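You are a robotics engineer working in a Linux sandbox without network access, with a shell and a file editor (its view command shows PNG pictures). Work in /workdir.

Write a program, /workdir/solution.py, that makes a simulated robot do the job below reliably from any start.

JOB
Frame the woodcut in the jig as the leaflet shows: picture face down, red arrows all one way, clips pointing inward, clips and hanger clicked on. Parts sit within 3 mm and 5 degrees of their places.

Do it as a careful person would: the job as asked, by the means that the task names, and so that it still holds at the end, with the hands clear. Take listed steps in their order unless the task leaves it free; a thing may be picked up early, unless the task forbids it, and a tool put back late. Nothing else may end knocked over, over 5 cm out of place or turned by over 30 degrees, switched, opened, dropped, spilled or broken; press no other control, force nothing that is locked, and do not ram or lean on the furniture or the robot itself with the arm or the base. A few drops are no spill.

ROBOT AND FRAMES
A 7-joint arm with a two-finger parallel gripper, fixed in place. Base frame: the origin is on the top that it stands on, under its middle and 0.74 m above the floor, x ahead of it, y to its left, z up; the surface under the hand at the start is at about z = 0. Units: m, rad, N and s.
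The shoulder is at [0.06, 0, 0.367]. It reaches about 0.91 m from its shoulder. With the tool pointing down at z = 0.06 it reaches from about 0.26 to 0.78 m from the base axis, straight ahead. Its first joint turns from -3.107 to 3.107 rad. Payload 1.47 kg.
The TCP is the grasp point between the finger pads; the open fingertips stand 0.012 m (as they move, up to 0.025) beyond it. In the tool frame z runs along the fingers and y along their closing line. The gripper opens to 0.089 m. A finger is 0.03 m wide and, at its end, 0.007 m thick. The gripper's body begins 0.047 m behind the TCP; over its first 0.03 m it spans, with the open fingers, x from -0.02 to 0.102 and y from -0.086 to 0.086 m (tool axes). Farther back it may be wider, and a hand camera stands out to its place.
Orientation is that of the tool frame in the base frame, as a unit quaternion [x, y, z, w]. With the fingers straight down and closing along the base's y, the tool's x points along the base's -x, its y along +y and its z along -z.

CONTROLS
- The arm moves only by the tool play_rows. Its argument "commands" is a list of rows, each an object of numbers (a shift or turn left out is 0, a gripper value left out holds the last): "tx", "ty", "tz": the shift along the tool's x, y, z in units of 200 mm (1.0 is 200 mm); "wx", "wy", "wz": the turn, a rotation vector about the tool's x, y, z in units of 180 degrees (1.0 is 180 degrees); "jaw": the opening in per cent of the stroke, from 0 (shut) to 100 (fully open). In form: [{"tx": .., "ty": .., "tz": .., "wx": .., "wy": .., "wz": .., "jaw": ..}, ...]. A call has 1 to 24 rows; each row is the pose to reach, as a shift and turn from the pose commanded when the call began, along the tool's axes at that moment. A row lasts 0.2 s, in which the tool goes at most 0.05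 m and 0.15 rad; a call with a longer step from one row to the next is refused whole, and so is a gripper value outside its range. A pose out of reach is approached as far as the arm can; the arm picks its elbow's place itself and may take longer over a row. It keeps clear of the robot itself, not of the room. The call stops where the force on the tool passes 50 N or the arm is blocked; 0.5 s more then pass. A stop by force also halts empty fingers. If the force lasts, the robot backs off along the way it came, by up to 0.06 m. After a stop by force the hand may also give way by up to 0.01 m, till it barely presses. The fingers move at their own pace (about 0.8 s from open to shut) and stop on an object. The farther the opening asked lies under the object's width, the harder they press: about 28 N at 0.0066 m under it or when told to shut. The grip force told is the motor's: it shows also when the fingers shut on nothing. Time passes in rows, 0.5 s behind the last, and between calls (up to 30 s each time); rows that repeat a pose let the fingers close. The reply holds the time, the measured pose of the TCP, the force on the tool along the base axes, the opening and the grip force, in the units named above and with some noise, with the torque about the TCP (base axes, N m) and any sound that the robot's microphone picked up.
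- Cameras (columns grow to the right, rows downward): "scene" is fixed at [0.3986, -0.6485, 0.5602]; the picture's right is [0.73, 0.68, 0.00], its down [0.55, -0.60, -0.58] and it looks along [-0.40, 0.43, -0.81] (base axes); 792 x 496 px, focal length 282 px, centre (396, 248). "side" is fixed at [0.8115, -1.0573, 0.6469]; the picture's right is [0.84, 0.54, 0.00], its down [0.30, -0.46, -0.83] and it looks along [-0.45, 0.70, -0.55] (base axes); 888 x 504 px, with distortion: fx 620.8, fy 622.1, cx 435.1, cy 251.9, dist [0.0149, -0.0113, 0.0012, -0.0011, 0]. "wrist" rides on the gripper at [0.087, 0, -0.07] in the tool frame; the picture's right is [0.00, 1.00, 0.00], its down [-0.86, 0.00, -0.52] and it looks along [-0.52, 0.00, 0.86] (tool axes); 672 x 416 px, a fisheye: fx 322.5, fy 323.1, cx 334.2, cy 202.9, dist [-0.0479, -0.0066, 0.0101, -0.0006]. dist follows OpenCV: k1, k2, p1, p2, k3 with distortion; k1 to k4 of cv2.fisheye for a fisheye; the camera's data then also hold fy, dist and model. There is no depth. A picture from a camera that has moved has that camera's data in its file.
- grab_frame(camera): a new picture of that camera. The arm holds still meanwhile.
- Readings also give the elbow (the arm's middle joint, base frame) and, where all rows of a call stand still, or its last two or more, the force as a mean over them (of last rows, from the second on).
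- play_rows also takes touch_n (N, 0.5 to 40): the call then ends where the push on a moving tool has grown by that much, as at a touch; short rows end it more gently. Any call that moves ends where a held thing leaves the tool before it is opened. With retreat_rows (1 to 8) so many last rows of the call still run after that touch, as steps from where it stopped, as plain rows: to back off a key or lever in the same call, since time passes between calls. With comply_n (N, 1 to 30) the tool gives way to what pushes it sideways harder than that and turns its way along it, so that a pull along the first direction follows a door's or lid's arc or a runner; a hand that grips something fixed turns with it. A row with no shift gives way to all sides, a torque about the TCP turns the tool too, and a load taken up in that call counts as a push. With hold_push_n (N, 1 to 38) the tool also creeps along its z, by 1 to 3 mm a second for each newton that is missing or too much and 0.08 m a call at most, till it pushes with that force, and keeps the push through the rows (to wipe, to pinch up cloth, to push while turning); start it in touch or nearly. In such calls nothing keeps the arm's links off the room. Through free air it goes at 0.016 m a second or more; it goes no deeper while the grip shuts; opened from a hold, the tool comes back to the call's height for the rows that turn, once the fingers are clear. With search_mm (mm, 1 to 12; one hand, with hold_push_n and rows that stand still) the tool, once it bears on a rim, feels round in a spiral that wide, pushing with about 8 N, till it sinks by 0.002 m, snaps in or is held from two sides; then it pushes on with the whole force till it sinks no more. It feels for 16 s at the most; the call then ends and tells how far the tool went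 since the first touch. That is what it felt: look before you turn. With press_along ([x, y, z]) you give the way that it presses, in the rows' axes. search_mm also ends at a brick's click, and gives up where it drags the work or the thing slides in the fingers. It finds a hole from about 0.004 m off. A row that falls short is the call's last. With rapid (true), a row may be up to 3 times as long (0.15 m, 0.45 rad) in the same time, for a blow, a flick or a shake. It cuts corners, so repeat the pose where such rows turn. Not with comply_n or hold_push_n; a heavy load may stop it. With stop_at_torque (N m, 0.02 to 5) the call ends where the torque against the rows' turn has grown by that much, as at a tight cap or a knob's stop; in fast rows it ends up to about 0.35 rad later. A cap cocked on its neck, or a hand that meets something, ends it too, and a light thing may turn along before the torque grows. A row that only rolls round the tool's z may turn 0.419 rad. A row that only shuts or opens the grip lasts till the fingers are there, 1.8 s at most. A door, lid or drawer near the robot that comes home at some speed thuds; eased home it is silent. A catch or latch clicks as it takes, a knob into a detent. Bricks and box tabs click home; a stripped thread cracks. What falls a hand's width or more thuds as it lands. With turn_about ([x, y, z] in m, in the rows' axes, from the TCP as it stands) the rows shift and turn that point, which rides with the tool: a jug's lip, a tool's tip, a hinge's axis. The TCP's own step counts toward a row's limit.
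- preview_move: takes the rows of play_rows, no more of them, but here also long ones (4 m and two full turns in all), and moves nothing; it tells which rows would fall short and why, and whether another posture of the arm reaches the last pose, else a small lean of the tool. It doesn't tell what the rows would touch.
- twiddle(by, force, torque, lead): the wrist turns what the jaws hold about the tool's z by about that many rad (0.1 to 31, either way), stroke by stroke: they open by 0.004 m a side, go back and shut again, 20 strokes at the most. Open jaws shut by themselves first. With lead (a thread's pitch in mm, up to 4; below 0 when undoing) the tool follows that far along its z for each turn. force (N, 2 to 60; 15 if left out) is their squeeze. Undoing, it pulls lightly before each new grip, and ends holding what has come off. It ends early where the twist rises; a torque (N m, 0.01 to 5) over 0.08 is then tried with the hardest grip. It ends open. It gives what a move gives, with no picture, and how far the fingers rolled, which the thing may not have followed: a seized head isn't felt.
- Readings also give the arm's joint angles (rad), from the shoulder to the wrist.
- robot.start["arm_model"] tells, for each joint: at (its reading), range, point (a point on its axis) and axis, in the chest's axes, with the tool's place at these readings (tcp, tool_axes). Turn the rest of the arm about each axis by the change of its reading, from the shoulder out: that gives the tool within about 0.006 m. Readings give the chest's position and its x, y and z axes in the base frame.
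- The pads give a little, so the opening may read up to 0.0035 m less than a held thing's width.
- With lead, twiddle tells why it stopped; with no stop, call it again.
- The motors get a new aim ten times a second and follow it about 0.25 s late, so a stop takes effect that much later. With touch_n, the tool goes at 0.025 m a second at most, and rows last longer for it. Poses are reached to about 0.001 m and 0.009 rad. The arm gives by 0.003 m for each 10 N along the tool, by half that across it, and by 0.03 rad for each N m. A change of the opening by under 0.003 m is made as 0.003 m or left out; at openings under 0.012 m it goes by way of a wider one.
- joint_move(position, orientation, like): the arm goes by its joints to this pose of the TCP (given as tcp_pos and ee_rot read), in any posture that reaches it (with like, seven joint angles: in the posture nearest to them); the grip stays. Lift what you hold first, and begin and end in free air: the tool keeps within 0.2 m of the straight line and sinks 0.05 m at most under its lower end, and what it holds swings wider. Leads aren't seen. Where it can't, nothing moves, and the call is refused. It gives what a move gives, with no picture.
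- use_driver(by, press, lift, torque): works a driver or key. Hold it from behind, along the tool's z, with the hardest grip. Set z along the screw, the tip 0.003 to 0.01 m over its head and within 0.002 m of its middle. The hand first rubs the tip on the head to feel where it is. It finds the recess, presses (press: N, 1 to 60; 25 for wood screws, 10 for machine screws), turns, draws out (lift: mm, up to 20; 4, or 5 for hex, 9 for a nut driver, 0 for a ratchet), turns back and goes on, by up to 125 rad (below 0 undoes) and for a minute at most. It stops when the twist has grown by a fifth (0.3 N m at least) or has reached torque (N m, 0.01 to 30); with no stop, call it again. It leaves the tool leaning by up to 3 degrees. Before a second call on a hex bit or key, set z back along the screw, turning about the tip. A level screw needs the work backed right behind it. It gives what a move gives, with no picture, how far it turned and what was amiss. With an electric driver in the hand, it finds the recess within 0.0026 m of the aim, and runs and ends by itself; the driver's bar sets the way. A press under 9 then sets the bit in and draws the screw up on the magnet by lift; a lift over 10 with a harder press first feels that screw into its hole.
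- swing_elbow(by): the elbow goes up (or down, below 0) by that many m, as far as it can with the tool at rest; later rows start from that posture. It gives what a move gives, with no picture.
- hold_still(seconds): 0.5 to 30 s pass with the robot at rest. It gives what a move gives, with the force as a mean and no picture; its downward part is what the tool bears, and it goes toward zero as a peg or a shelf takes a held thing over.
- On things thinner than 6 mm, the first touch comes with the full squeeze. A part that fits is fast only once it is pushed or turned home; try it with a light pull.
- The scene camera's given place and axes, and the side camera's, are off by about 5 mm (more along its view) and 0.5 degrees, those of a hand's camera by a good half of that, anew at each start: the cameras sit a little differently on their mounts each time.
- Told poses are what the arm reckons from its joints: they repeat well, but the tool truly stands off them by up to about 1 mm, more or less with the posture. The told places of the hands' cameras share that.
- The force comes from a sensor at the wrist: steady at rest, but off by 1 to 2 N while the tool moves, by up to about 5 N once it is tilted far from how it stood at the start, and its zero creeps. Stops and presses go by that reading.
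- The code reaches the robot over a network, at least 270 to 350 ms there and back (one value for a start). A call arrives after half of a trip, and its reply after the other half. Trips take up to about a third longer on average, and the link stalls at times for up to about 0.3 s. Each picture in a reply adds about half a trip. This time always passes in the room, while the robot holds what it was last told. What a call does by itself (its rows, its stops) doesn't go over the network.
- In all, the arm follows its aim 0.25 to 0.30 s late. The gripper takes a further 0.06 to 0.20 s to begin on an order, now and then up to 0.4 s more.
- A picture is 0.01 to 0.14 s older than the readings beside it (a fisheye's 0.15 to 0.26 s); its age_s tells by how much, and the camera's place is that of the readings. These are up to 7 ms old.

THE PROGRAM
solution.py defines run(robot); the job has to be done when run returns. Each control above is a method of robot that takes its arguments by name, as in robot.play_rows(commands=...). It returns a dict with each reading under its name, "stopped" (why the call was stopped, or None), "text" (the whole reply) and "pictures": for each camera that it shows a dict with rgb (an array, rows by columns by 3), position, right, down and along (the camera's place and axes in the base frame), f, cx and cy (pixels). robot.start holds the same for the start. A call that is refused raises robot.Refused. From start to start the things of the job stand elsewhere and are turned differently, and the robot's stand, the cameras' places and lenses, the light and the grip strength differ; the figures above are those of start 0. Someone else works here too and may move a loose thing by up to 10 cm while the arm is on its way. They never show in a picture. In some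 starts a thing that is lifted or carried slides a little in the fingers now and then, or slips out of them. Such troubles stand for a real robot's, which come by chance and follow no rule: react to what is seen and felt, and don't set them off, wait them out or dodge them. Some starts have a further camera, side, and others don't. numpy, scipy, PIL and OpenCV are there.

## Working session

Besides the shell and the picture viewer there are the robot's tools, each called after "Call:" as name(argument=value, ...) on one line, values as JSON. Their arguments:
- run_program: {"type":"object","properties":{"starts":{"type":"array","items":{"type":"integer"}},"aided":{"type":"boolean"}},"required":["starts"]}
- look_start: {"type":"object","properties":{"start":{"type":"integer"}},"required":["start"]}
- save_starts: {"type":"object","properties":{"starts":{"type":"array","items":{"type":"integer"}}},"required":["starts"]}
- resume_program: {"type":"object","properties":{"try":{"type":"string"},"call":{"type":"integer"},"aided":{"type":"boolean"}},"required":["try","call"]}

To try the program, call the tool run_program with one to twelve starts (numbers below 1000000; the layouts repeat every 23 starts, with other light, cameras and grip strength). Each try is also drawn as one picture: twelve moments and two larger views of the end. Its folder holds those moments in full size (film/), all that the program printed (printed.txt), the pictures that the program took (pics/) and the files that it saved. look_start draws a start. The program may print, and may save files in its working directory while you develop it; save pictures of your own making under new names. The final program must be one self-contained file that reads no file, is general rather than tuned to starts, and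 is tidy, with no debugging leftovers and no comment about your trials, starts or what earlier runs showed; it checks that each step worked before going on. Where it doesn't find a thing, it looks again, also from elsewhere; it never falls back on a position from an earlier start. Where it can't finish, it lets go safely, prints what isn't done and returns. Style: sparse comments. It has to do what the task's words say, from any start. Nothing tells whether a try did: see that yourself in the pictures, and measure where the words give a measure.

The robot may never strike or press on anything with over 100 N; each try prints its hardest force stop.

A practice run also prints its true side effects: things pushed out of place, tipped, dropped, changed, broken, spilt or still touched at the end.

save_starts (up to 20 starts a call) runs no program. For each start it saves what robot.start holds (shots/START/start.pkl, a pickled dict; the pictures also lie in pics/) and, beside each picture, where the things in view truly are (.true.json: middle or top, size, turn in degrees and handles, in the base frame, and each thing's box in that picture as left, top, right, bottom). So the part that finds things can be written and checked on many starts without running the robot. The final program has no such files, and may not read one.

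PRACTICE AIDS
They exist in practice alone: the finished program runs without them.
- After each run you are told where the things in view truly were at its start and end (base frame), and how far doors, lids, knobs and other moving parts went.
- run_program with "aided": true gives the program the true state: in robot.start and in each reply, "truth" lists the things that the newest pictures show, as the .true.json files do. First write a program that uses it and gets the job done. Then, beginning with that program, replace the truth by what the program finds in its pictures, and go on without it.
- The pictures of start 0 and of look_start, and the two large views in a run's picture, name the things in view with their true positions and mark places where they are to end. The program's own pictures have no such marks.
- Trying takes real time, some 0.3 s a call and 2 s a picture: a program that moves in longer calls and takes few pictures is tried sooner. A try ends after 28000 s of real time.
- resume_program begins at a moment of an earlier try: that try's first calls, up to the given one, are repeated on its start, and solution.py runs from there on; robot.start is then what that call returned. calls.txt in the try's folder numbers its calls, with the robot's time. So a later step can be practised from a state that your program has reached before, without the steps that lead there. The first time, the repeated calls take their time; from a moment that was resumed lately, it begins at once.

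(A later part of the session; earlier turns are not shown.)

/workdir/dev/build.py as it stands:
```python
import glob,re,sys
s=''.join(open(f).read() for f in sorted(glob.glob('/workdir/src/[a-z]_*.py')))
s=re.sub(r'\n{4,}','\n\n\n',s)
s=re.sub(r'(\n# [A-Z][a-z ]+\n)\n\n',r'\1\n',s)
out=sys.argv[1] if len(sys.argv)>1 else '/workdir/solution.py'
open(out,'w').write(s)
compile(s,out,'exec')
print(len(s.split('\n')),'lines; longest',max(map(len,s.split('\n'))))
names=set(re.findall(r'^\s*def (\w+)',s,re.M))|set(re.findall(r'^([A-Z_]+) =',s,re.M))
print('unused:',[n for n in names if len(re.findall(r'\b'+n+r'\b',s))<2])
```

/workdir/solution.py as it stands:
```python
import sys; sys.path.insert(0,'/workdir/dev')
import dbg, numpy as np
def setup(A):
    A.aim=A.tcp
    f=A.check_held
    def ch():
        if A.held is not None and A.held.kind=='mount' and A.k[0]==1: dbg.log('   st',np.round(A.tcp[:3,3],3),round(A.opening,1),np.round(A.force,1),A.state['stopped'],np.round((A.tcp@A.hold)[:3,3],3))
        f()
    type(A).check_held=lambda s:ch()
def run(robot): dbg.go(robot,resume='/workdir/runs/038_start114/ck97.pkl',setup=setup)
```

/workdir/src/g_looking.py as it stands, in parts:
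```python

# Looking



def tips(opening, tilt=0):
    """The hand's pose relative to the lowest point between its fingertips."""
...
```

```bash
cd /workdir; python dev/build.py; wc solution.py; python -m pyflakes solution.py 2>&1 | head; cat src/a_geometry.py src/b_shapes.py
```

```text
1962 lines; longest 130
unused: ['run']
 1961 12881 98124 solution.py
python3.13: No module named pyflakes
"""Frames the woodcut in the jig, following the leaflet's steps."""
from contextlib import suppress
from functools import cached_property

import cv2
import numpy as np
from numpy.linalg import inv, norm
from scipy import ndimage, sparse
from scipy.sparse.csgraph import dijkstra
from scipy.spatial.transform import Rotation

MM = 0.001
DEG = np.pi / 180


class Trouble(Exception):
    """A step can't be completed."""


class Slipped(Trouble):
    """The held part has left the hand."""


# Geometry

def pose(x=0.0, y=0.0, z=0.0, yaw=0.0):
    c, s = np.cos(yaw), np.sin(yaw)
    return np.array([[c, -s, 0, x], [s, c, 0, y], [0, 0, 1, z], [0, 0, 0, 1.0]])


def shift(x=0.0, y=0.0, z=0.0, yaw=0.0):
    """A pose given in millimetres and degrees."""
    return pose(x * MM, y * MM, z * MM, yaw * DEG)


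def screw(v):
    T = np.eye(4)
    T[:3, :3] = cv2.Rodrigues(np.array(v[3:], float))[0]
    T[:3, 3] = v[:3]
    return T


def unscrew(T):
    return np.r_[T[:3, 3], Rotation.from_matrix(T[:3, :3]).as_rotvec()]


def roll(degrees):
    return screw([0, 0, 0, degrees * DEG, 0, 0])


def pitch(degrees):
    return screw([0, 0, 0, 0, degrees * DEG, 0])


def hand(tilt=0.0):
    """Fingers down and closing along y, the camera on the -x side; a tilt leans the tips toward +x."""
    return pitch(180 - tilt)


def lifted(T, mm):
    return shift(z=mm) @ T


def moved(T, v):
    """T shifted along the base axes and turned about them, round its own origin."""
    U = screw([0, 0, 0, *v[3:]]) @ T
    U[:3, 3] = T[:3, 3] + v[:3]
    return U


def all_moved(poses, steps):
    """The same for many poses and steps at once."""
    poses = np.array(np.broadcast_to(poses, (len(steps), 4, 4)))
    poses[:, :3, :3] = Rotation.from_rotvec(steps[:, 3:]).as_matrix() @ poses[:, :3, :3]
    poses[:, :3, 3] += steps[:, :3]
    return poses


def turned(T, degrees):
    return moved(T, [0, 0, 0, 0, 0, degrees * DEG])


def apply(T, points):
    return np.asarray(points, float) @ T[:3, :3].T + T[:3, 3]


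def heading(T):
    return np.arctan2(-T[0, 1], T[1, 1])


def wrap(angle, period=2 * np.pi):
    return (angle + period / 2) % period - period / 2


def apart(A, B):
    return norm(A[:2, 3] - B[:2, 3])


def between(A, B, step, turn=0.13):
    """Poses on the straight way from A to B."""
    d = unscrew(inv(A) @ B)
    n = int(max(norm(d[:3]) / step, norm(d[3:]) / turn)) + 1
    return [A @ screw(d * (k + 1) / n) for k in range(n)]


def box(x0, x1, y0, y1):
    return np.array([(x0, y0), (x1, y0), (x1, y1), (x0, y1)], float)


def disc(x, y, r, n=18):
    a = np.arange(n) * 2 * np.pi / n
    return np.c_[x + r * np.cos(a), y + r * np.sin(a)]


def sphere(n):
    z, a = np.linspace(-1, 1, n), 2.39996 * np.arange(n)
    return np.c_[np.sqrt(1 - z * z) * np.cos(a), np.sqrt(1 - z * z) * np.sin(a), z]


def grid(*axes):
    return np.stack(np.meshgrid(*axes, indexing='ij'), -1).reshape(-1, len(axes))


def in_polygon(polygon, p):
    a, b = polygon, np.roll(polygon, -1, 0)
    x, y = p[..., 0, None], p[..., 1, None]
    left = x < a[:, 0] + (y - a[:, 1]) * (b[:, 0] - a[:, 0]) / (b[:, 1] - a[:, 1] + 1e-15)
    return (((a[:, 1] > y) != (b[:, 1] > y)) & left).sum(-1) % 2 == 1


# The parts

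class Shape:
    """A body of upright prisms (outline, bottom, top[, foot outline]; in mm) and printed marks."""

    def __init__(self, prisms, marks=(), step=2.0, seams=False):
        self.prisms = [(p[0] * MM, p[1] * MM, p[2] * MM) for p in prisms]
        self.corners = np.vstack([np.c_[o, np.full(len(o), z)] for o, *zs in self.prisms for z in zs])
        self.radius = norm(self.corners[:, :2], axis=1).max()
        self.middle = (self.corners.min(0) + self.corners.max(0)) / 2
        self.small = self.radius < 25 * MM
        lines, sides, plain = [], [], np.zeros(4)
        for outline, z0, z1, *foot in prisms:
            foot = foot[0] if foot else outline
            for k, a in enumerate(outline):
                n = (k + 1) % len(outline)
                u, v = outline[n] - a, a - outline[k - 1]
                u, v = u / norm(u), v / norm(v)
                lines += [((*a, z1), (*outline[n], z1)), ((*foot[k], z0), (*foot[n], z0)),
                          ((*foot[k], z0), (*a, z1))]
                sides += [plain, plain, np.r_[u, v] * (u @ v > 0.85)]
        for outline, z in marks:
            lines += [((*a, z), (*b, z)) for a, b in zip(outline, np.roll(outline, -1, 0))]
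            sides += [np.full(4, np.nan)] * len(outline)
        lines = np.array(lines) * MM
        d = lines[:, 1] - lines[:, 0]
        counts = np.maximum(1, norm(d, axis=1) // (step * MM)).astype(int)
        i = np.repeat(np.arange(len(lines)), counts)
        points = lines[i, 0] + d[i] * np.concatenate([(np.arange(k) + 0.5) / k for k in counts])[:, None]
        tangents, sides = (d / norm(d, axis=1)[:, None])[i], np.array(sides)[i]
        u = np.where(np.abs(tangents[:, 2:]) > 0.5, [1.0, 0, 0], [0, 0, 1.0])
        ring = disc(0, 0, 0.1 * MM, 32)[1::2] @ np.stack([u, np.cross(tangents, u)], 1)
        filled = self.contains(points[:, None] + ring).sum(1)
        keep = (filled < 16) & ((filled != 8) | np.any(sides != 0, 1) | seams)
        self.points, self.tangents, self.sides = points[keep], tangents[keep], np.nan_to_num(sides[keep])

    def contains(self, p):
        return np.any([(p[..., 2] > z0) & (p[..., 2] < z1) & in_polygon(o, p) for o, z0, z1 in self.prisms], 0)

    def hides(self, points, eye):
        d = eye - points
        points = points + d * (0.3 * MM / norm(d, axis=1))[:, None]
        hidden = np.zeros(len(points), bool)
        for outline, z0, z1 in self.prisms:
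            near, far = np.sort(np.clip(([[z0], [z1]] - points[:, 2]) / (d[:, 2] + 1e-12), 0, 1), 0)
            k = np.flatnonzero((far > near) & ~hidden)
            p, e = points[k, :2] + d[k, :2] * near[k, None], d[k, None, :2] * (far - near)[k, None, None]
            g, w = np.roll(outline, -1, 0) - outline, outline - p[:, None]
            det = e[..., 0] * g[:, 1] - e[..., 1] * g[:, 0] + 1e-18
            s = (w[..., 0] * g[:, 1] - w[..., 1] * g[:, 0]) / det
            t = (w[..., 0] * e[..., 1] - w[..., 1] * e[..., 0]) / det
            hidden[k] = ((s > 0) & (s < 1) & (t >= 0) & (t <= 1)).any(1) | in_polygon(outline, p)
        return hidden

    def seen_from(self, eye):
        d, s = eye - self.points, self.sides
        on_limb = (s[:, 0] * d[:, 1] - s[:, 1] * d[:, 0]) * (s[:, 2] * d[:, 1] - s[:, 3] * d[:, 0]) <= 0
        return on_limb & ~self.hides(self.points, eye)

    @cached_property
    def aspects(self):
        """For each bearing, a sample of the edge points seen from there (about the middle) and their tangents."""
        seen = [np.flatnonzero(self.seen_from(self.middle + 0.17 * d)) for d in BEARINGS]
        some = np.array([k[np.linspace(0, len(k) - 1, 60).astype(int)] for k in seen])
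        return np.float32(np.concatenate([self.points[some] - self.middle, self.tangents[some]], 1).swapaxes(1, 2))


def jig_shape():
    prisms = [(box(-124.5, 124.5, -79.5, 79.5), -9, 0)]
    marks = [(np.array([(-8, 61), (8, 61), (0, 77)]), 0)]
    for side in grid([1, -1], [1, -1]):
        prisms += [(box(99.3, 109.5, 24.5, 64.5) * side, 0, 9, box(97.5, 109.5, 24.5, 64.5) * side),
                   (box(69.5, 97.5, 54.3, 64.5) * side, 0, 9, box(69.5, 97.5, 52.5, 64.5) * side)]
        marks.append((disc(117, 72, 3.9, 12) * side, 0.2))
    return Shape(prisms, marks, 3, seams=True)


def rail_shape(half):
    """The origin lies under the pin and y points into the frame."""
    def mirrored(points):
        return np.vstack([points, np.array(points)[::-1] * [-1, 1]])

    pocket = np.array([half - POCKET, POCKET - 11])
    along, into = np.array([-1, 1]) / 2 ** 0.5, np.array([-1, -1]) / 2 ** 0.5
    top = [(half, -11), pocket - 3.1 * along, pocket - 5.05 * along + 8.5 * into,
           pocket + 5.05 * along + 8.5 * into, pocket + 3.1 * along, (half - 22, 11)]
    return Shape([(mirrored([(half, -11), (half - 28, 17)]), 0, 9.5),
                  (mirrored([(half, -11), (half - 22, 11)]), 0, 5),
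                  (mirrored(top), 5, 22), (disc(0, 0, 1.9, 12), 22, 29)], step=1.5)


def hanger_shape():
    teeth = [(x, -5.4 if k % 2 else -3.2) for k, x in enumerate(np.linspace(11.2, -11.2, 9))]
    return Shape([(box(-22, 22, -5, 5), 0, 5.5), (np.array([(-11.2, 5), (11.2, 5)] + teeth), 5.5, 9.5)],
                 [(disc(x, 0, 2.2, 12), z) for x in (-16, 16) for z in (0, 5.5)], 0.9)


BEARINGS = sphere(400)
POCKET = 13.45
SHEET = box(-74, 74, -29, 29)
JIG = jig_shape()
SHAPES = {
    'long rail': rail_shape(97),
    'short rail': rail_shape(52),
    'key': Shape([(np.array([(8.4, -4.9), (8.4, 4.9), (0, 2.85), (-8.4, 4.9), (-8.4, -4.9), (0, -2.85)]), 0, 17)],
                 step=0.8),
    'pane': Shape([(SHEET, 0, 3)]),
    'mount': Shape([(SHEET, 0, 2.5)], [(box(-60, 60, -17, 17), 2.5)]),
    'card': Shape([(SHEET, 0, 2.5)]),
    'backing': Shape([(SHEET, 0, 3)] + [(disc(x, 8.2, 1.9, 12), 3, 10) for x in (-16, 16)],
                     [(np.array([(-56.5, 6), (-44.5, 6), (-50.5, 18)]), 3)], 1.5),
    'clip': Shape([(disc(0, 0, 6.5, 24), 0, 11), (np.array([(0, -5.3), (19, -2.9), (19, 2.9), (0, 5.3)]), 0, 2.3)],
                  [(disc(0, 0, 2.4, 12), z) for z in (0, 11)], 1),
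    'hanger': hanger_shape(),
}
PINS = {'clip': Shape([(disc(0, 0, 1.9, 12), 0, 7)], step=0.6),
        'hanger': Shape([(disc(x, 0, 1.9, 12), 0, 7) for x in (-16, 16)], step=0.6)}
FINGER = Shape([(box(-15, 15, 0.4, 6.8), -17, -0.3)], step=0.7)
SHEETS = ('pane', 'mount', 'card', 'backing')
TWO_FACED = ('key', 'pane', 'mount', 'card')
RACK = 12
TIPPED = {'key': [roll(90), pitch(90)],
          'clip': [roll(180)] + [pitch(-90) @ shift(yaw=a) for a in (-100, -60, -20, 20, 60, 100)],
          'hanger': [roll(90), roll(-90), roll(180)],
          'long rail': [roll(90), roll(-115)], 'short rail': [roll(90), roll(-115)]}

# The leaflet's steps, with each part's place in the jig. The jig's arrow points along y.
STEPS = [('long rail', shift(0, -41)), ('long rail', shift(0, 41, 0, 180)),
         ('short rail', shift(86, 0, 0, 90)), ('short rail', shift(-86, 0, 0, -90)),
         *(('key', shift(i * (97 - POCKET), j * (52 - POCKET), 9.5, -45 * i * j)) for i in (1, -1) for j in (1, -1)),
         ('pane', shift(z=9.5)), ('mount', shift(z=12.3)), ('card', shift(z=14.7)), ('backing', shift(z=17.3)),
         ('clip', shift(0, -41, 22, 90)), ('clip', shift(0, 41, 22, -90)),
         ('clip', shift(86, 0, 22, 180)), ('clip', shift(-86, 0, 22)), ('hanger', shift(0, 8.2, 20.5))]
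```

```bash
cd /workdir; cat src/c_vision.py src/e_finding.py
```

```text
# Pictures

def fingertip(opening):
    """How far the fingertips stand beyond the TCP, in mm, for an opening in mm."""
    return np.sqrt(51.3 ** 2 - (opening / 2 - 10) ** 2) - 25.7


class View:
    """A picture with its camera's lens and pose."""

    def __init__(self, picture, T=None):
        self.rgb = np.asarray(picture['rgb'], np.float32)
        self.f = np.array([picture['f'], picture.get('fy', picture['f'])])
        self.centre = np.array([picture['cx'], picture['cy']])
        self.lens = picture['dist'] if picture.get('model') == 'fisheye' else None
        self.valid = np.zeros(self.rgb.shape[:2], np.uint8)
        self.valid[2:-2, 2:-2] = 1
        self.T = told_pose(picture) if T is None else T

    def bend(self, angle):
        return np.tan(angle) if self.lens is None else angle * np.polyval([*self.lens[::-1], 1], angle ** 2)

    def image_of(self, c):
        r = np.hypot(c[..., 0], c[..., 1]) + 1e-12
        angle = np.minimum(np.arctan2(r, c[..., 2]), 1.5)
        return c[..., :2] * (self.bend(angle) / r)[..., None] * self.f + self.centre

    def project(self, points):
        return self.image_of(apply(inv(self.T), points))

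    def sample(self, uv, image=None):
        image = self.rgb if image is None else image
        uv = np.asarray(uv, np.float32)
        mode = cv2.INTER_CUBIC if image.dtype == np.float32 else cv2.INTER_NEAREST
        out = cv2.remap(image, uv.reshape(-1, uv.shape[-2], 2), None, mode)
        return out.reshape(uv.shape[:-1] + image.shape[2:])

    @cached_property
    def edges(self):
        """How strong an edge each pixel shows across twelve directions, from 0 to 1."""
        smooth = cv2.GaussianBlur(22 * np.sqrt(self.rgb + 10), (0, 0), 0.9)
        gy, gx = np.gradient(smooth, axis=(0, 1))
        xx, xy, yy = (gx * gx).mean(2), (gx * gy).mean(2), (gy * gy).mean(2)
        c, s = disc(0, 0, 1, 24)[:12].T.astype(np.float32)[..., None, None]
        across = np.sqrt(np.maximum(c * c * xx + 2 * c * s * xy + s * s * yy, 0))
        across = np.maximum(across - 1.5 * np.roll(across, 6, 0) - 0.5, 0)
        return across / (across + 4) * self.valid

    def outline(self, points):
        return cv2.convexHull(np.round(self.project(points)).astype(np.int32))

    def mask_hand(self, tcp, opening):
        """Rules out the fingers, the gripper's body and the corners outside the lens."""
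        y, z = opening / 2, fingertip(opening)
        blocks = [grid([-15, 15], [y, y + 7], [z - 45, z]), grid([-15, 15], [y, y + 12], [z - 45, z - 18]),
                  grid([-19, 19], [y, y + 21], [z - 60, z - 40]),
                  np.r_[grid([-19, 19], [y + 2, y + 42], [z - 62]), grid([-19, 19], [15, 50], [-47])]]
        hidden = (ndimage.maximum_filter(self.rgb.max(2), 5) < 5).astype(np.uint8)
        for block in blocks:
            for side in (1, -1):
                cv2.fillConvexPoly(hidden, self.outline(apply(tcp, block * [1, side, 1] * MM)), 1)
        hidden[int(self.project(apply(tcp, [0.021, 0, -0.046]))[1]) - 24:] = 1
        self.valid[cv2.dilate(hidden, np.ones((5, 5), np.uint8)) > 0] = 0


def told_pose(picture):
    T = np.eye(4)
    T[:3, :3] = Rotation.from_matrix(np.array([picture[k] for k in ('right', 'down', 'along')], float).T).as_matrix()
    T[:3, 3] = picture['position']
    return T


def model_edges(view, shape, T, others=()):
    """The shape's visible edge points, with their places and normals in the picture.

    T leads from the shape to the camera; others are shapes that may hide it, posed likewise."""
    seen = shape.seen_from(inv(T)[:3, 3])
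    points = apply(T, shape.points)
    for other, U in others:
        seen &= ~other.hides(apply(inv(U), points), inv(U)[:3, 3])
    uv = view.image_of(points[seen])
    along = view.image_of(points[seen] + 0.2 * MM * shape.tangents[seen] @ T[:3, :3].T) - uv
    return shape.points[seen], uv, along[:, ::-1] * [1, -1] / (norm(along, axis=1, keepdims=True) + 1e-12)


def find_edges(view, uv, normals, reach):
    """Offset and strength of the picture's edge along each normal, and whether it could be seen."""
    s = np.arange(-reach - 1, reach + 1.01, 0.5)
    line, along = uv[:, None] + s[:, None] * normals[:, None], normals[:, None, ::-1] * [1, -1]
    profile = sum(view.sample(line + k * along) for k in (-0.8, 0, 0.8)) / 3
    profile = 22 * np.sqrt(np.maximum(profile, 0) + 10)
    slope = norm(profile[:, 2:] - profile[:, :-2], axis=2) / np.sqrt(3)
    inner, s = slope[:, 1:-1], s[2:-2]
    peaks = (inner >= slope[:, :-2]) & (inner >= slope[:, 2:])
    k = np.argmax(peaks * np.minimum(inner, 25) ** 0.7 * np.exp(-0.5 * (s / (0.6 * reach)) ** 2), 1)
    rows = np.arange(len(uv))
    a, b, c = slope[rows, k], slope[rows, k + 1], slope[rows, k + 2]
    clear = view.sample(line, view.valid).min(1) > 0
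    offset = s[k] + np.clip(0.25 * (a - c) / np.minimum(a - 2 * b + c, -1e-6), -0.5, 0.5)
    return offset, b * peaks[rows, k] * clear, clear


def fit_edges(items, spread, reaches):
    """Finds the parameters that lay the shapes' edges on those of the pictures.

    Each item is (view, shape, parameters -> pose in the camera, hiding shapes). Also returns
    the share of the edge points that found a match, for the direction where it is least."""
    spread = np.asarray(spread, float)
    x, free = np.zeros(len(spread)), np.flatnonzero(spread)
    nudges = np.diag(spread)[free] * 1e-3
    for reach in reaches:
        terms = []
        for view, shape, place, others in items:
            points, uv, normals = model_edges(view, shape, place(x), others)
            if len(uv):
                slopes = [((view.image_of(apply(place(x + d), points)) - uv) * normals).sum(1) for d in nudges]
                terms.append((1e3 * np.array(slopes).T, normals, *find_edges(view, uv, normals, reach)))
        if not terms:
            return x, 0.0
        J, normals, offsets, strength, clear = (np.concatenate(column) for column in zip(*terms))
        trust, step = np.clip((strength - 3) / 12, 0, 1), np.zeros(len(free))
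        for scale in (0.5, 0.5, 0.3, 0.2, 0.2, 0.2, 0.2):
            w = 4 * trust / (1 + ((offsets - J @ step) / (reach * scale)) ** 2) ** 2
            H = J.T @ (J * w[:, None]) + np.eye(len(free))
            step = np.linalg.solve(H, J.T @ (w * offsets) - x[free] / spread[free])
        x[free] += step * spread[free]
    matched = (np.abs(offsets - J @ step) < 0.7) * np.minimum(2 * trust, 1)
    facing = (normals @ disc(0, 0, 1, 24)[:12].T) ** 4
    return x, (matched @ facing / np.maximum(clear @ facing + 1, 0.25 * facing.sum(0))).min()


FLAT = (3 * MM, 3 * MM, 0, 0, 0, 5 * DEG)
FREE = (3 * MM, 3 * MM, 3 * MM, 8 * DEG, 8 * DEG, 8 * DEG)


def fit_pose(views, shape, T, spread=FLAT, reaches=(3, 2, 2, 1.5), others=()):
    """Refines the pose of a shape in the base frame; returns it with the share of matched edges."""
    def item(view):
        camera = inv(view.T)
        return view, shape, lambda x: camera @ moved(T, x), [(s, camera @ U) for s, U in others]

    x, match = fit_edges([item(view) for view in views], spread, reaches)
    return moved(T, x), match


def sweep(views, shape, poses, shifts, others=()):
    """Tries each pose with each shift; returns the best of each with its score, best first."""
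    found = []
    for T in poses:
        scores = np.zeros(len(shifts))
        for view in views:
            camera, (height, width) = inv(view.T), view.valid.shape
            points, uv, normals = model_edges(view, shape, camera @ T, [(s, camera @ U) for s, U in others])
            if len(uv) > 10:
                some = slice(None, None, 1 + len(uv) // 150)
                points, uv, normals = apply(T, points[some]), uv[some], normals[some]
                slopes = np.array([view.project(points + step) - uv for step in np.eye(3) * MM]) / MM
                u, v = np.round(uv + np.tensordot(shifts, slopes, 1)).astype(int).T
                way = np.round(np.arctan2(normals[:, 1:], normals[:, :1]) / (15 * DEG)).astype(int) % 12
                scores += view.edges[way, v.clip(0, height - 1), u.clip(0, width - 1)].mean(0)
        found.append((scores.max() / len(views), pose(*shifts[scores.argmax()]) @ T))
    return sorted(found, key=lambda item: -item[0])


def locate(view, shape, T, reach=10, turn=8, others=()):
    """Searches within so many mm and degrees of a pose; returns the best fit and its match."""
    pixel = norm(view.T[:3, 3] - T[:3, 3]) / view.f[0]
    steps = np.linspace(-reach, reach, 2 * int(reach * MM / pixel / 1.3) + 3) * MM
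    angles = np.linspace(-turn, turn, 2 * int(turn * DEG * shape.radius / pixel / 2.5) + 3)
    rough = sweep([view], shape, [turned(T, a) for a in angles], grid(steps, steps, [0]), others)
    return max((fit_pose([view], shape, U, others=others) for _, U in rough[:2]), key=lambda fit: fit[1])


def agreement(views, shape, poses, blur):
    """How well each of many poses of a shape's middle lays its edges within blur pixels of the pictures'."""
    scores = np.zeros(len(poses))
    for view in views:
        edges = [cv2.dilate(e, np.ones((2 * blur + 1,) * 2)) for e in view.edges] if blur else view.edges
        edges = np.array([cv2.blur(e, (blur | 1,) * 2) - 0.5 * cv2.blur(e, (41, 41)) for e in edges])
        for first in range(0, len(poses), 1000):
            C = np.float32(inv(view.T) @ np.asarray(poses[first:first + 1000]))
            bearing = np.argmax(-(C[:, None, :3, 3] @ C[:, :3, :3])[:, 0] @ np.float32(BEARINGS.T), 1)
            points, (a, b, c) = np.split((C[:, :3, :3] @ shape.aspects[bearing]).swapaxes(0, 1), 2, 2)
            x, y, z = points + C[:, :3, 3].T[..., None]
            u, v = np.int32(view.image_of(np.stack([x, y, z], -1)) + 0.5).transpose(2, 0, 1)
            way = np.int32(np.arctan2(x * c - a * z, b * z - y * c) / (15 * DEG) + 12.5) % 12
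            scores[first:first + 1000] += edges[way, v.clip(0, edges.shape[1] - 1), u.clip(0, edges.shape[2] - 1)].mean(1)
    return scores / len(views)


def hunt(views, shape, poses, spread, random):
    """Lets the best of many guesses at a shape's middle climb to better poses; returns those that differ."""
    poses = poses[np.argsort(-agreement(views, shape, poses, 4))]
    for blur, count, size in ((4, 400, 2), (3, 400, 1.5), (2, 300, 1.2), (2, 200, 1), (1, 150, 0.7), (1, 100, 0.5), (0, 60, 0.3)):
        turn, count = size * MM / shape.radius, min(count, len(poses))
        steps = random.normal(size=(count, 30, 6)) * ([size * MM] * 3 + [turn] * 3)
        steps[..., 3:] += random.normal(size=(count, 30, 1)) * poses[:count, None, :3, 0] * size * 0.05
        steps[:, 0], steps[..., np.equal(spread, 0)] = 0, 0
        trials = all_moved(np.repeat(poses[:count], 30, 0), steps.reshape(-1, 6))
        scores = agreement(views, shape, trials, blur).reshape(count, 30)
        poses = trials[30 * np.arange(count) + scores.argmax(1)][np.argsort(-scores.max(1))]
    distinct = []
    for T in poses @ pose(*-shape.middle):
        if all(norm(apply(T - U, shape.corners), axis=1).max() > 4 * MM for U in distinct):
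            distinct.append(T)
    return distinct


# Finding things

HUES = {'key': (0.06, 0.15, 0.06), 'clip': (0.22, 0.68, 0.18), 'hanger': (0, 0, 0.07),
        'long rail': (0.26, 0.18, 0.2), 'short rail': (0.26, 0.18, 0.2)}


def tones(rgb):
    """Lightness, redness (red over green) and yellowness (green over blue), as logarithms."""
    r, g, b = np.moveaxis(np.log(np.maximum(rgb, 0) + 8), -1, 0)
    return np.stack([(r + g + b) / 3, r - g, g - b], -1)


def ramp(x, low, high):
    return np.clip((x - low) / (high - low), 0, 1)


def likeness(kind, tone):
    """How much each cell of a plan looks like the stuff of a part; tones are relative to the table's."""
    light, red, yellow = np.moveaxis(tone, -1, 0)
    around = cv2.medianBlur(np.uint8(255 * ramp(light, -2, 1)), 25) / 85 - 2
    plain = ramp(np.abs(red) + np.abs(yellow), 0.2, 0.1)
    cream = ramp(yellow, 0.02, 0.06) * ramp(yellow, 0.3, 0.2) * ramp(red, 0.14, 0.1)
    if kind == 'jig':
        return ramp(yellow, 0.07, 0.17) * (yellow > red) * (light > -0.3)
    if 'rail' in kind:
        return ramp(red, 0.08, 0.18) * ramp(red - yellow, -0.06, 0) * ramp(light, 0, -0.15)
    return {'key': cream * ramp(light - around, 0.03, 0.18),
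            'clip': ramp(yellow - 1.8 * np.abs(red), 0.04, 0.2),
            'backing': ramp(yellow, 0.24, 0.32) * ramp(red, 0.1, 0.17),
            'mount': ramp(red, -0.05, -0.13),
            'card': np.maximum(cream * ramp(light, -0.1, 0.1), ramp(red - yellow, 0.02, 0.1) * ramp(light, -0.7, -0.4)),
            'pane': ramp(light, -0.2, 0.3) * ramp(red, -0.1, -0.04) * ramp(red, 0.25, 0.15),
            'hanger': plain * ramp(np.abs(light - around), 0.05, 0.3)}[kind]


def patches(view, kind, half, centre, span, inside):
    """Where a rectangle of that half size stands out in the part's colours: (score, pose), best first."""
    cell = span / 150
    steps = np.arange(-150, 151) * cell
    points = (grid(steps, steps, [0]) + centre).reshape(301, 301, 3)
    uv = view.project(points)
    seen = (view.sample(uv, view.valid) > 0) & inside(points) & (np.hypot(steps, steps[:, None]) < span)
    if seen.sum() < 1000:
        return []
    tone = tones(view.sample(uv))
    tone = (tone - np.median(tone[seen], 0)) * seen[..., None]
    evidence = likeness(kind, tone)
    evidence = np.where(seen, evidence, np.median(evidence[seen])).astype(np.float32)
    rim_width = max(15 * MM, 4 * cell)
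    n = int((norm(half) + 1.4 * rim_width) / cell)
    offsets = grid(np.arange(-n, n + 1), np.arange(-n, n + 1), [0]) * cell
    yaws, scores = np.arange(0, np.pi, min(0.6, 6 * MM / half[0])), []
    for yaw in yaws:
        beyond = (np.abs(apply(pose(yaw=-yaw), offsets)[:, :2]) - half).max(1).reshape(2 * n + 1, -1)
        body, rim = beyond < 0, (beyond > 4 * MM) & (beyond < rim_width)
        scores.append(cv2.filter2D(evidence, -1, np.float32(body / body.sum() - rim / rim.sum())))
    best, turn = np.max(scores, 0) * seen, np.argmax(scores, 0)
    peaks = np.argwhere((best > 0.1) & (best == ndimage.maximum_filter(best, 1 + int(25 * MM / cell))))
    return sorted(((best[i, j], pose(*points[i, j, :2], 0, yaws[turn[i, j]])) for i, j in peaks), key=lambda p: -p[0])


def arrow_contrast(view, jig):
    """How much redder the jig is at its arrow than across from it."""
    cells = grid(np.arange(-12, 13, 2), np.arange(56, 78, 2), [0]) * MM
    here, across = (tones(view.sample(view.project(apply(jig @ shift(yaw=a), cells))))[:, 1] for a in (0, 180))
    return np.percentile(here, 93) - np.percentile(across, 93)


def find_jig(view):
    """The pose of the large pale board, turned by its red arrow, or None."""
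    found = patches(view, 'jig', np.array([124, 79]) * MM, [0, 0, 9 * MM], 0.83, lambda points: True)
    if not found or found[0][0] < 0.6:
        return None
    T = lifted(found[0][1], 9)
    contrast = arrow_contrast(view, T)
    return T @ shift(yaw=180 * (contrast < 0)) if abs(contrast) > 0.12 else None


def red_print(view, T):
    """The share of a sheet that is printed red, and on which side of its long axis that lies."""
    cells = grid(np.arange(-68, 69, 1.5), np.arange(-25.5, 26, 1.5), [2.5]) * MM
    uv = view.project(apply(T, cells))
    seen, tone = view.sample(uv, view.valid) > 0, tones(view.sample(uv))
    red = seen & (tone[:, 1] - tone[:, 2] > 0.35)
    return red.sum() / (seen.sum() + 1), np.sign(cells[red, 1].sum()) * (red.sum() > 8)


def hue_match(views, kind, points, white):
    """For each row of points, how well the pictures show the part's colour there, from 0 to 1."""
    if kind not in HUES:
        return np.ones(len(points))
    *hue, tolerance = HUES[kind]
    shown = np.concatenate([tones(view.sample(view.project(points))) for view in views], 1)
    return ramp(norm(np.median(shown, 1)[:, 1:] - white - hue, axis=1) / tolerance, 1.6, 1)


def teeth_side(view, T):
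    """On which side of the hanger's long axis its edge ripples clearly, or 0."""
    x = np.arange(-9.8, 10, 0.35)
    cells = grid(x, [-5, -4.2, -3.4, 3.4, 4.2, 5], [9.5]) * MM
    slope = np.gradient(tones(view.sample(view.project(apply(T, cells))))[:, 0].reshape(-1, 6), axis=0)
    minus, plus = np.abs((np.hanning(len(x)) * np.exp(2j * np.pi * x / 5.6)) @ slope).reshape(2, 3).max(1)
    return np.sign(plus - minus) * (max(minus, plus) > 2 * min(minus, plus) + 0.15)


def suspects(view, kind, level, inside):
    shape = SHAPES[kind]
    centre = [*view.T[:2, 3], level + 1.4 * shape.middle[2]]
    return patches(view, kind, np.ptp(shape.corners, axis=0)[:2] / 2, centre, 1.3 * view.T[2, 3], inside)[:6]


def strike_out(view, known):
    """Takes the edges of known things, given as (shape, pose), out of a picture's edge map."""
    camera, free = inv(view.T), np.ones(view.valid.shape, np.uint8)
    known = [(shape, camera @ T) for shape, T in known]
    for shape, T in known:
        near = [(s, U) for s, U in known if U is not T and norm((U - T)[:3, 3]) < s.radius + shape.radius]
        _, uv, normals = model_edges(view, shape, T, near)
        along = normals[:, ::-1] * [3, -3]
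        cv2.polylines(free, np.stack([uv - along, uv + along], 1).round().astype(np.int32), False, 0, 4)
    view.edges = view.edges * free


def detect(view, kind, inside):
    """All places where a picture may show a part of that kind: (certainty, pose)."""
    shape, found = SHAPES[kind], []
    levels = (RACK, 0) if kind in SHEETS else (0,)
    for score, T in suspects(view, kind, levels[0] * MM, inside):
        score = 0.55 if kind == 'pane' else score
        if score > 0.3:
            turns = range(0, 360, 15) if shape.small else [a + b for a in (0, 180) for b in range(-4, 5, 2)]
            poses = [T @ shift(0, 0, z, a) @ pose(*-shape.middle[:2]) for a in turns for z in levels]
            steps = np.arange(-7, 8) * view.T[2, 3] / 230
            for _, U in sweep([view], shape, poses, grid(steps, steps, [0]))[:3]:
                U, match = fit_pose([view], shape, U)
                found.append((match * score, U))
    return found
```

```bash
cd /workdir; python - <<'E'
import re
p='src/g_looking.py'; s=open(p).read(); s=s.replace("# Looking\n\n\n\n","# Looking\n\n"); open(p,'w').write(s)
E
python dev/build.py; grep -n -A3 -B3 '^# ' solution.py | head -90; grep -n -E "open\(|pickle|truth|print\(" solution.py; cp solution.py dev/solution_final1.py; python -c "import ast;ast.parse(open('solution.py').read())"; python -c "import solution"
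```

```text
1962 lines; longest 130
unused: ['run']
21-    """The held part has left the hand."""
22-
23-
24:# Geometry
25-
26-def pose(x=0.0, y=0.0, z=0.0, yaw=0.0):
27-    c, s = np.cos(yaw), np.sin(yaw)
--
128-    return (((a[:, 1] > y) != (b[:, 1] > y)) & left).sum(-1) % 2 == 1
129-
130-
131:# The parts
132-
133-class Shape:
134-    """A body of upright prisms (outline, bottom, top[, foot outline]; in mm) and printed marks."""
--
254-          'hanger': [roll(90), roll(-90), roll(180)],
255-          'long rail': [roll(90), roll(-115)], 'short rail': [roll(90), roll(-115)]}
256-
257:# The leaflet's steps, with each part's place in the jig. The jig's arrow points along y.
258-STEPS = [('long rail', shift(0, -41)), ('long rail', shift(0, 41, 0, 180)),
259-         ('short rail', shift(86, 0, 0, 90)), ('short rail', shift(-86, 0, 0, -90)),
260-         *(('key', shift(i * (97 - POCKET), j * (52 - POCKET), 9.5, -45 * i * j)) for i in (1, -1) for j in (1, -1)),
--
263-         ('clip', shift(86, 0, 22, 180)), ('clip', shift(-86, 0, 22)), ('hanger', shift(0, 8.2, 20.5))]
264-
265-
266:# Pictures
267-
268-def fingertip(opening):
269-    """How far the fingertips stand beyond the TCP, in mm, for an opening in mm."""
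--
471-    return distinct
472-
473-
474:# The arm
475-
476-STROKE = 88.7
477-
--
604-        return self.state['stopped']
605-
606-
607:# Finding things
608-
609-HUES = {'key': (0.06, 0.15, 0.06), 'clip': (0.22, 0.68, 0.18), 'hanger': (0, 0, 0.07),
610-        'long rail': (0.26, 0.18, 0.2), 'short rail': (0.26, 0.18, 0.2)}
--
743-    return found
744-
745-
746:# Free space
747-
748-def block(x0, x1, y0, y1, z0, z1):
749-    """A box given in mm, as the map that takes the cube of corners +-1 onto it."""
--
973-        self.travel(way[0], self.posture(way)[0])
974-
975-
976:# Looking
977-
978-def tips(opening, tilt=0):
979-    """The hand's pose relative to the lowest point between its fingertips."""
--
1277-        self.things.append(best[1])
1278-
1279-
1280:# Gripping
1281-
1282:# How far round a close look searches, in degrees. A clip's round hub matches at any heading.
1283-SWING = {'key': 15, 'hanger': 15, 'clip': 180}
1284-
1285-
--
1653-        self.move(lifted(self.aim, 50))
1654-
1655-
1656:# The job
1657-
1658-ALLOWED = np.array([2.8, 4.8])  # mm and degrees
1659-
685:def red_print(view, T):
1240:            share, side = red_print(view, thing.T)
1931:                print(f'{trouble}; trying again')
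1959:        print(f'All parts are fitted, but not seen in place: {doubtful}.' if doubtful else 'The woodcut is framed.')
1961:        print(f'Stopped: {trouble}. Not fitted:', ', '.join(STEPS[step][0] for step in framer.open_steps()) or 'nothing')
```

Call:
run_program(starts=[200,201,202,203,204,205])

```text
start 200: the program ran to its end; ended at 1401 s after 710 calls; force stops 0; side effects: none; picture: runs/041_start200/film.png
truly, at the start (base frame, m): long frame rail middle [0.42, -0.445, 0.015], turned -141.0 degrees; long frame rail middle [0.525, -0.568, 0.015], turned 12.0 degrees; short frame rail middle [0.264, -0.266, 0.015], turned 31.0 degrees; short frame rail middle [0.438, -0.016, 0.015], turned -26.0 degrees; dovetail key middle [0.144, -0.118, 0.009], turned 110.0 degrees; dovetail key middle [0.474, -0.23, 0.009], turned -167.0 degrees; dovetail key middle [0.323, -0.077, 0.009], turned -42.0 degrees; dovetail key middle [0.345, -0.254, 0.009], turned 33.0 degrees; acrylic pane middle [0.317, -0.677, 0.014], turned 86.0 degrees; window mount middle [0.228, -0.67, 0.013], turned 86.0 degrees; woodcut card middle [0.138, -0.663, 0.013], turned 86.0 degrees; backing board middle [0.205, -0.122, 0.017], turned 88.0 degrees; frame clip middle [0.103, -0.54, 0.006], turned 84.0 degrees; frame clip middle [0.341, -0.137, 0.006], turned -127.0 degrees; frame clip middle [0.442, -0.343, 0.006], turned 75.0 degrees; frame clip middle [0.393, -0.162, 0.006], turned 140.0 degrees
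truly, at the end (base frame, m): long frame rail middle [0.288, -0.43, 0.024], turned 90.0 degrees; long frame rail middle [0.212, -0.43, 0.024], turned -90.0 degrees; short frame rail middle [0.25, -0.513, 0.024], turned 0.0 degrees; short frame rail middle [0.25, -0.347, 0.024], turned 180.0 degrees; dovetail key middle [0.289, -0.514, 0.028], turned 44.0 degrees; dovetail key middle [0.211, -0.514, 0.028], turned -45.0 degrees; dovetail key middle [0.212, -0.346, 0.028], turned 45.0 degrees; dovetail key middle [0.289, -0.347, 0.028], turned -45.0 degrees; acrylic pane middle [0.251, -0.43, 0.02], turned -90.0 degrees; window mount middle [0.25, -0.429, 0.023], turned -90.0 degrees; woodcut card middle [0.249, -0.43, 0.025], turned -90.0 degrees; backing board middle [0.25, -0.429, 0.031], turned 90.0 degrees; frame clip middle [0.284, -0.43, 0.037], turned 90.0 degrees; frame clip middle [0.25, -0.351, 0.037], turned 179.0 degrees; frame clip middle [0.216, -0.43, 0.037], turned -90.0 degrees; frame clip middle [0.25, -0.509, 0.037], turned 0.0 degrees
the part has slipped out; trying again
The woodcut is framed.

start 201: the program ran to its end; ended at 1205 s after 617 calls; force stops 0; side effects: none; picture: runs/041_start201/film.png
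truly, at the start (base frame, m): long frame rail middle [0.533, 0.456, 0.015], turned 8.0 degrees; long frame rail middle [0.621, 0.367, 0.015], turned 1.0 degrees; short frame rail middle [0.386, 0.401, 0.015], turned -86.0 degrees; short frame rail middle [0.27, 0.321, 0.015], turned 132.0 degrees; dovetail key middle [0.102, 0.334, 0.009], turned -162.0 degrees; dovetail key middle [0.23, 0.441, 0.009], turned -163.0 degrees; dovetail key middle [0.083, 0.268, 0.009], turned -53.0 degrees; dovetail key middle [0.338, 0.235, 0.009], turned -4.0 degrees; acrylic pane middle [0.725, 0.295, 0.014], turned -180.0 degrees; window mount middle [0.725, 0.205, 0.013], turned -180.0 degrees; woodcut card middle [0.725, 0.115, 0.013], turned -180.0 degrees; backing board middle [0.218, 0.18, 0.017], turned 152.0 degrees; frame clip middle [0.354, 0.522, 0.006], turned 46.0 degrees; frame clip middle [0.139, 0.453, 0.006], turned -41.0 degrees; frame clip middle [0.161, 0.363, 0.006], turned 53.0 degrees; frame clip middle [0.283, 0.505, 0.006], turned 171.0 degrees
truly, at the end (base frame, m): long frame rail middle [0.479, 0.288, 0.024], turned 180.0 degrees; long frame rail middle [0.48, 0.212, 0.024], turned 0.0 degrees; short frame rail middle [0.397, 0.25, 0.024], turned -90.0 degrees; short frame rail middle [0.563, 0.25, 0.024], turned 90.0 degrees; dovetail key middle [0.396, 0.289, 0.028], turned 45.0 degrees; dovetail key middle [0.563, 0.211, 0.028], turned -135.0 degrees; dovetail key middle [0.563, 0.288, 0.028], turned 135.0 degrees; dovetail key middle [0.396, 0.211, 0.028], turned 135.0 degrees; acrylic pane middle [0.48, 0.25, 0.02], turned -180.0 degrees; window mount middle [0.48, 0.25, 0.023], turned 180.0 degrees; woodcut card middle [0.48, 0.25, 0.025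], turned 0.0 degrees; backing board middle [0.481, 0.25, 0.031], turned -180.0 degrees; frame clip middle [0.48, 0.216, 0.037], turned -1.0 degrees; frame clip middle [0.401, 0.25, 0.037], turned -89.0 degrees; frame clip middle [0.559, 0.25, 0.037], turned 89.0 degrees; frame clip middle [0.479, 0.284, 0.037], turned 179.0 degrees
The woodcut is framed.

start 202: the program ran to its end; ended at 1155 s after 610 calls; force stops 0; side effects: none; picture: runs/041_start202/film.png
truly, at the start (base frame, m): long frame rail middle [0.37, -0.467, 0.015], turned -122.0 degrees; long frame rail middle [0.379, -0.684, 0.015], turned 76.0 degrees; short frame rail middle [0.285, -0.18, 0.015], turned 78.0 degrees; short frame rail middle [0.431, -0.091, 0.015], turned 12.0 degrees; dovetail key middle [0.456, -0.286, 0.009], turned -15.0 degrees; dovetail key middle [0.124, -0.295, 0.009], turned -91.0 degrees; dovetail key middle [0.361, -0.246, 0.009], turned -127.0 degrees; dovetail key middle [0.524, -0.155, 0.009], turned -8.0 degrees; acrylic pane middle [0.245, -0.675, 0.014], turned 90.0 degrees; window mount middle [0.155, -0.675, 0.013], turned 90.0 degrees; woodcut card middle [0.065, -0.675, 0.013], turned 90.0 degrees; backing board middle [0.103, -0.192, 0.017], turned 65.0 degrees; frame clip middle [0.096, -0.546, 0.006], turned -103.0 degrees; frame clip middle [0.412, -0.274, 0.006], turned 82.0 degrees; frame clip middle [0.187, -0.221, 0.006], turned 178.0 degrees; frame clip middle [0.395, -0.32, 0.006], turned -144.0 degrees
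truly, at the end (base frame, m): long frame rail middle [0.238, -0.43, 0.024], turned 90.0 degrees; long frame rail middle [0.162, -0.43, 0.024], turned -90.0 degrees; short frame rail middle [0.2, -0.347, 0.024], turned -180.0 degrees; short frame rail middle [0.2, -0.513, 0.024], turned 0.0 degrees; dovetail key middle [0.239, -0.347, 0.028], turned -45.0 degrees; dovetail key middle [0.161, -0.514, 0.028], turned -45.0 degrees; dovetail key middle [0.239, -0.513, 0.028], turned -135.0 degrees; dovetail key middle [0.162, -0.346, 0.028], turned 43.0 degrees; acrylic pane middle [0.2, -0.429, 0.02], turned -90.0 degrees; window mount middle [0.2, -0.429, 0.023], turned -90.0 degrees; woodcut card middle [0.2, -0.43, 0.025], turned -90.0 degrees; backing board middle [0.201, -0.43, 0.031], turned 90.0 degrees; frame clip middle [0.166, -0.43, 0.037], turned -90.0 degrees; frame clip middle [0.234, -0.43, 0.037], turned 90.0 degrees; frame clip middle [0.2, -0.509, 0.037], turned 0.0 degrees; frame clip middle [0.2, -0.351, 0.037], turned -179.0 degrees
The woodcut is framed.

start 203: the program ran to its end; ended at 1234 s after 649 calls; force stops 0; side effects: none; picture: runs/041_start203/film.png
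truly, at the start (base frame, m): long frame rail middle [0.682, 0.054, 0.015], turned 39.0 degrees; long frame rail middle [0.883, -0.105, 0.015], turned 65.0 degrees; short frame rail middle [0.566, 0.08, 0.015], turned 105.0 degrees; short frame rail middle [0.34, 0.21, 0.015], turned -111.0 degrees; dovetail key middle [0.24, 0.093, 0.009], turned 94.0 degrees; dovetail key middle [0.465, 0.125, 0.009], turned -95.0 degrees; dovetail key middle [0.182, 0.193, 0.009], turned -21.0 degrees; dovetail key middle [0.412, -0.001, 0.009], turned -100.0 degrees; acrylic pane middle [0.727, -0.206, 0.014], turned 136.0 degrees; window mount middle [0.664, -0.271, 0.013], turned 136.0 degrees; woodcut card middle [0.601, -0.335, 0.013], turned 136.0 degrees; backing board middle [0.288, -0.023, 0.017], turned 119.0 degrees; frame clip middle [0.497, -0.248, 0.006], turned 33.0 degrees; frame clip middle [0.52, 0.179, 0.006], turned -141.0 degrees; frame clip middle [0.419, 0.187, 0.006], turned 146.0 degrees; frame clip middle [0.406, -0.202, 0.006], turned 70.0 degrees
truly, at the end (base frame, m): long frame rail middle [0.544, -0.065, 0.024], turned 135.0 degrees; long frame rail middle [0.489, -0.119, 0.024], turned -45.0 degrees; short frame rail middle [0.458, -0.033, 0.024], turned -135.0 degrees; short frame rail middle [0.575, -0.151, 0.024], turned 45.0 degrees; dovetail key middle [0.548, -0.179, 0.028], turned 179.0 degrees; dovetail key middle [0.485, -0.006, 0.028], turned 0.0 degrees; dovetail key middle [0.603, -0.124, 0.028], turned -90.0 degrees; dovetail key middle [0.43, -0.06, 0.028], turned -92.0 degrees; acrylic pane middle [0.516, -0.091, 0.02], turned -45.0 degrees; window mount middle [0.515, -0.092, 0.023], turned -45.0 degrees; woodcut card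 middle [0.517, -0.093, 0.025], turned -45.0 degrees; backing board middle [0.517, -0.092, 0.031], turned 135.0 degrees; frame clip middle [0.541, -0.068, 0.037], turned 135.0 degrees; frame clip middle [0.492, -0.116, 0.037], turned -45.0 degrees; frame clip middle [0.461, -0.036, 0.037], turned -135.0 degrees; frame clip middle [0.572, -0.148, 0.037], turned 45.0 degrees
The woodcut is framed.

start 204: the program ran to its end; ended at 1523 s after 780 calls; force stops 0; side effects: none; picture: runs/041_start204/film.png
truly, at the start (base frame, m): long frame rail middle [0.719, -0.016, 0.015], turned -31.0 degrees; long frame rail middle [0.89, -0.12, 0.015], turned -102.0 degrees; short frame rail middle [0.548, 0.157, 0.015], turned -139.0 degrees; short frame rail middle [0.421, 0.206, 0.015], turned -119.0 degrees; dovetail key middle [0.38, -0.088, 0.009], turned 98.0 degrees; dovetail key middle [0.327, 0.12, 0.009], turned -160.0 degrees; dovetail key middle [0.602, -0.031, 0.009], turned 5.0 degrees; dovetail key middle [0.53, 0.217, 0.009], turned -92.0 degrees; acrylic pane middle [0.703, -0.222, 0.014], turned 136.0 degrees; window mount middle [0.641, -0.287, 0.013], turned 136.0 degrees; woodcut card middle [0.578, -0.351, 0.013], turned 136.0 degrees; backing board middle [0.269, 0.061, 0.017], turned 157.0 degrees; frame clip middle [0.372, 0.092, 0.006], turned 135.0 degrees; frame clip middle [0.294, -0.08, 0.006], turned -142.0 degrees; frame clip middle [0.648, 0.085, 0.006], turned 147.0 degrees; frame clip middle [0.362, 0.265, 0.006], turned 79.0 degrees
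truly, at the end (base frame, m): long frame rail middle [0.543, -0.065, 0.024], turned 135.0 degrees; long frame rail middle [0.489, -0.119, 0.024], turned -45.0 degrees; short frame rail middle [0.458, -0.033, 0.024], turned -135.0 degrees; short frame rail middle [0.575, -0.151, 0.024], turned 45.0 degrees; dovetail key middle [0.603, -0.124, 0.028], turned 89.0 degrees; dovetail key middle [0.484, -0.005, 0.028], turned -2.0 degrees; dovetail key middle [0.43, -0.06, 0.028], turned 90.0 degrees; dovetail key middle [0.547, -0.179, 0.028], turned 180.0 degrees; acrylic pane middle [0.515, -0.092, 0.02], turned -45.0 degrees; window mount middle [0.515, -0.093, 0.023], turned -45.0 degrees; woodcut card middle [0.515, -0.091, 0.025], turned -45.0 degrees; backing board middle [0.515, -0.093, 0.031], turned 135.0 degrees; frame clip middle [0.492, -0.116, 0.037], turned -46.0 degrees; frame clip middle [0.461, -0.036, 0.037], turned -135.0 degrees; frame clip middle [0.54, -0.068, 0.037], turned 135.0 degrees; frame clip middle [0.572, -0.148, 0.037], turned 45.0 degrees
the part has slipped out; trying again
the part has slipped out; trying again
the part has slipped out; trying again
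the part has slipped out; trying again
the part has slipped out; trying again
The woodcut is framed.

start 205: the program ran to its end; ended at 1465 s after 761 calls; force stops 0; side effects: none; picture: runs/041_start205/film.png
truly, at the start (base frame, m): long frame rail middle [0.497, -0.563, 0.015], turned 138.0 degrees; long frame rail middle [0.483, -0.71, 0.015], turned 174.0 degrees; short frame rail middle [0.397, -0.26, 0.015], turned 127.0 degrees; short frame rail middle [0.368, -0.057, 0.015], turned 53.0 degrees; dovetail key middle [0.29, -0.167, 0.009], turned 16.0 degrees; dovetail key middle [0.567, -0.281, 0.009], turned -63.0 degrees; dovetail key middle [0.36, -0.371, 0.009], turned 139.0 degrees; dovetail key middle [0.401, -0.412, 0.009], turned 142.0 degrees; acrylic pane middle [0.301, -0.709, 0.014], turned 91.0 degrees; window mount middle [0.211, -0.711, 0.013], turned 91.0 degrees; woodcut card middle [0.121, -0.712, 0.013], turned 91.0 degrees; backing board middle [0.146, -0.197, 0.017], turned 66.0 degrees; frame clip middle [0.165, -0.324, 0.006], turned -102.0 degrees; frame clip middle [0.588, -0.237, 0.006], turned -163.0 degrees; frame clip middle [0.259, -0.259, 0.006], turned -117.0 degrees; frame clip middle [0.143, -0.377, 0.006], turned -134.0 degrees
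truly, at the end (base frame, m): long frame rail middle [0.288, -0.481, 0.024], turned 90.0 degrees; long frame rail middle [0.212, -0.481, 0.024], turned -90.0 degrees; short frame rail middle [0.25, -0.397, 0.024], turned 180.0 degrees; short frame rail middle [0.25, -0.563, 0.024], turned 0.0 degrees; dovetail key middle [0.289, -0.564, 0.028], turned 44.0 degrees; dovetail key middle [0.211, -0.564, 0.028], turned 138.0 degrees; dovetail key middle [0.289, -0.397, 0.028], turned 135.0 degrees; dovetail key middle [0.212, -0.396, 0.028], turned -135.0 degrees; acrylic pane middle [0.25, -0.48, 0.02], turned -90.0 degrees; window mount middle [0.25, -0.48, 0.023], turned -90.0 degrees; woodcut card middle [0.249, -0.481, 0.025], turned -90.0 degrees; backing board middle [0.249, -0.48, 0.031], turned 90.0 degrees; frame clip middle [0.25, -0.401, 0.037], turned 180.0 degrees; frame clip middle [0.284, -0.481, 0.037], turned 90.0 degrees; frame clip middle [0.25, -0.559, 0.037], turned 0.0 degrees; frame clip middle [0.216, -0.481, 0.037], turned -90.0 degrees
the arm was stopped on its way; trying again
the part has slipped out; trying again
the card does not sit right; trying again
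the hanger is not seen as it was; trying again
The woodcut is framed.
```

```bash
cd /workdir/dev; cat hang.py; python hang.py 041; ls /workdir/v/a.png /workdir/dev/v/a.png 2>/dev/null
```

```text
# the last wrist picture of each try, cropped to the frame
from core import *
import sys,glob
L=[]
for d in sorted(glob.glob('/workdir/runs/'+sys.argv[1]+'*')):
    f=sorted(glob.glob(d+'/pics/*_wrist.png'),key=lambda f:int(f.split('/')[-1].split('_')[0]))[-1]
    im=cv2.imread(f)[...,::-1]; c=cv2.resize(im[45:205,210:460],None,fx=1.6,fy=1.6,interpolation=cv2.INTER_CUBIC).copy(); cv2.putText(c,d.split('start')[-1],(2,16),0,.6,(255,255,0),2); L.append(c)
save('a.png',tile(L,min(4,len(L)) if len(L)!=6 else 3))
/workdir/v/a.png
```

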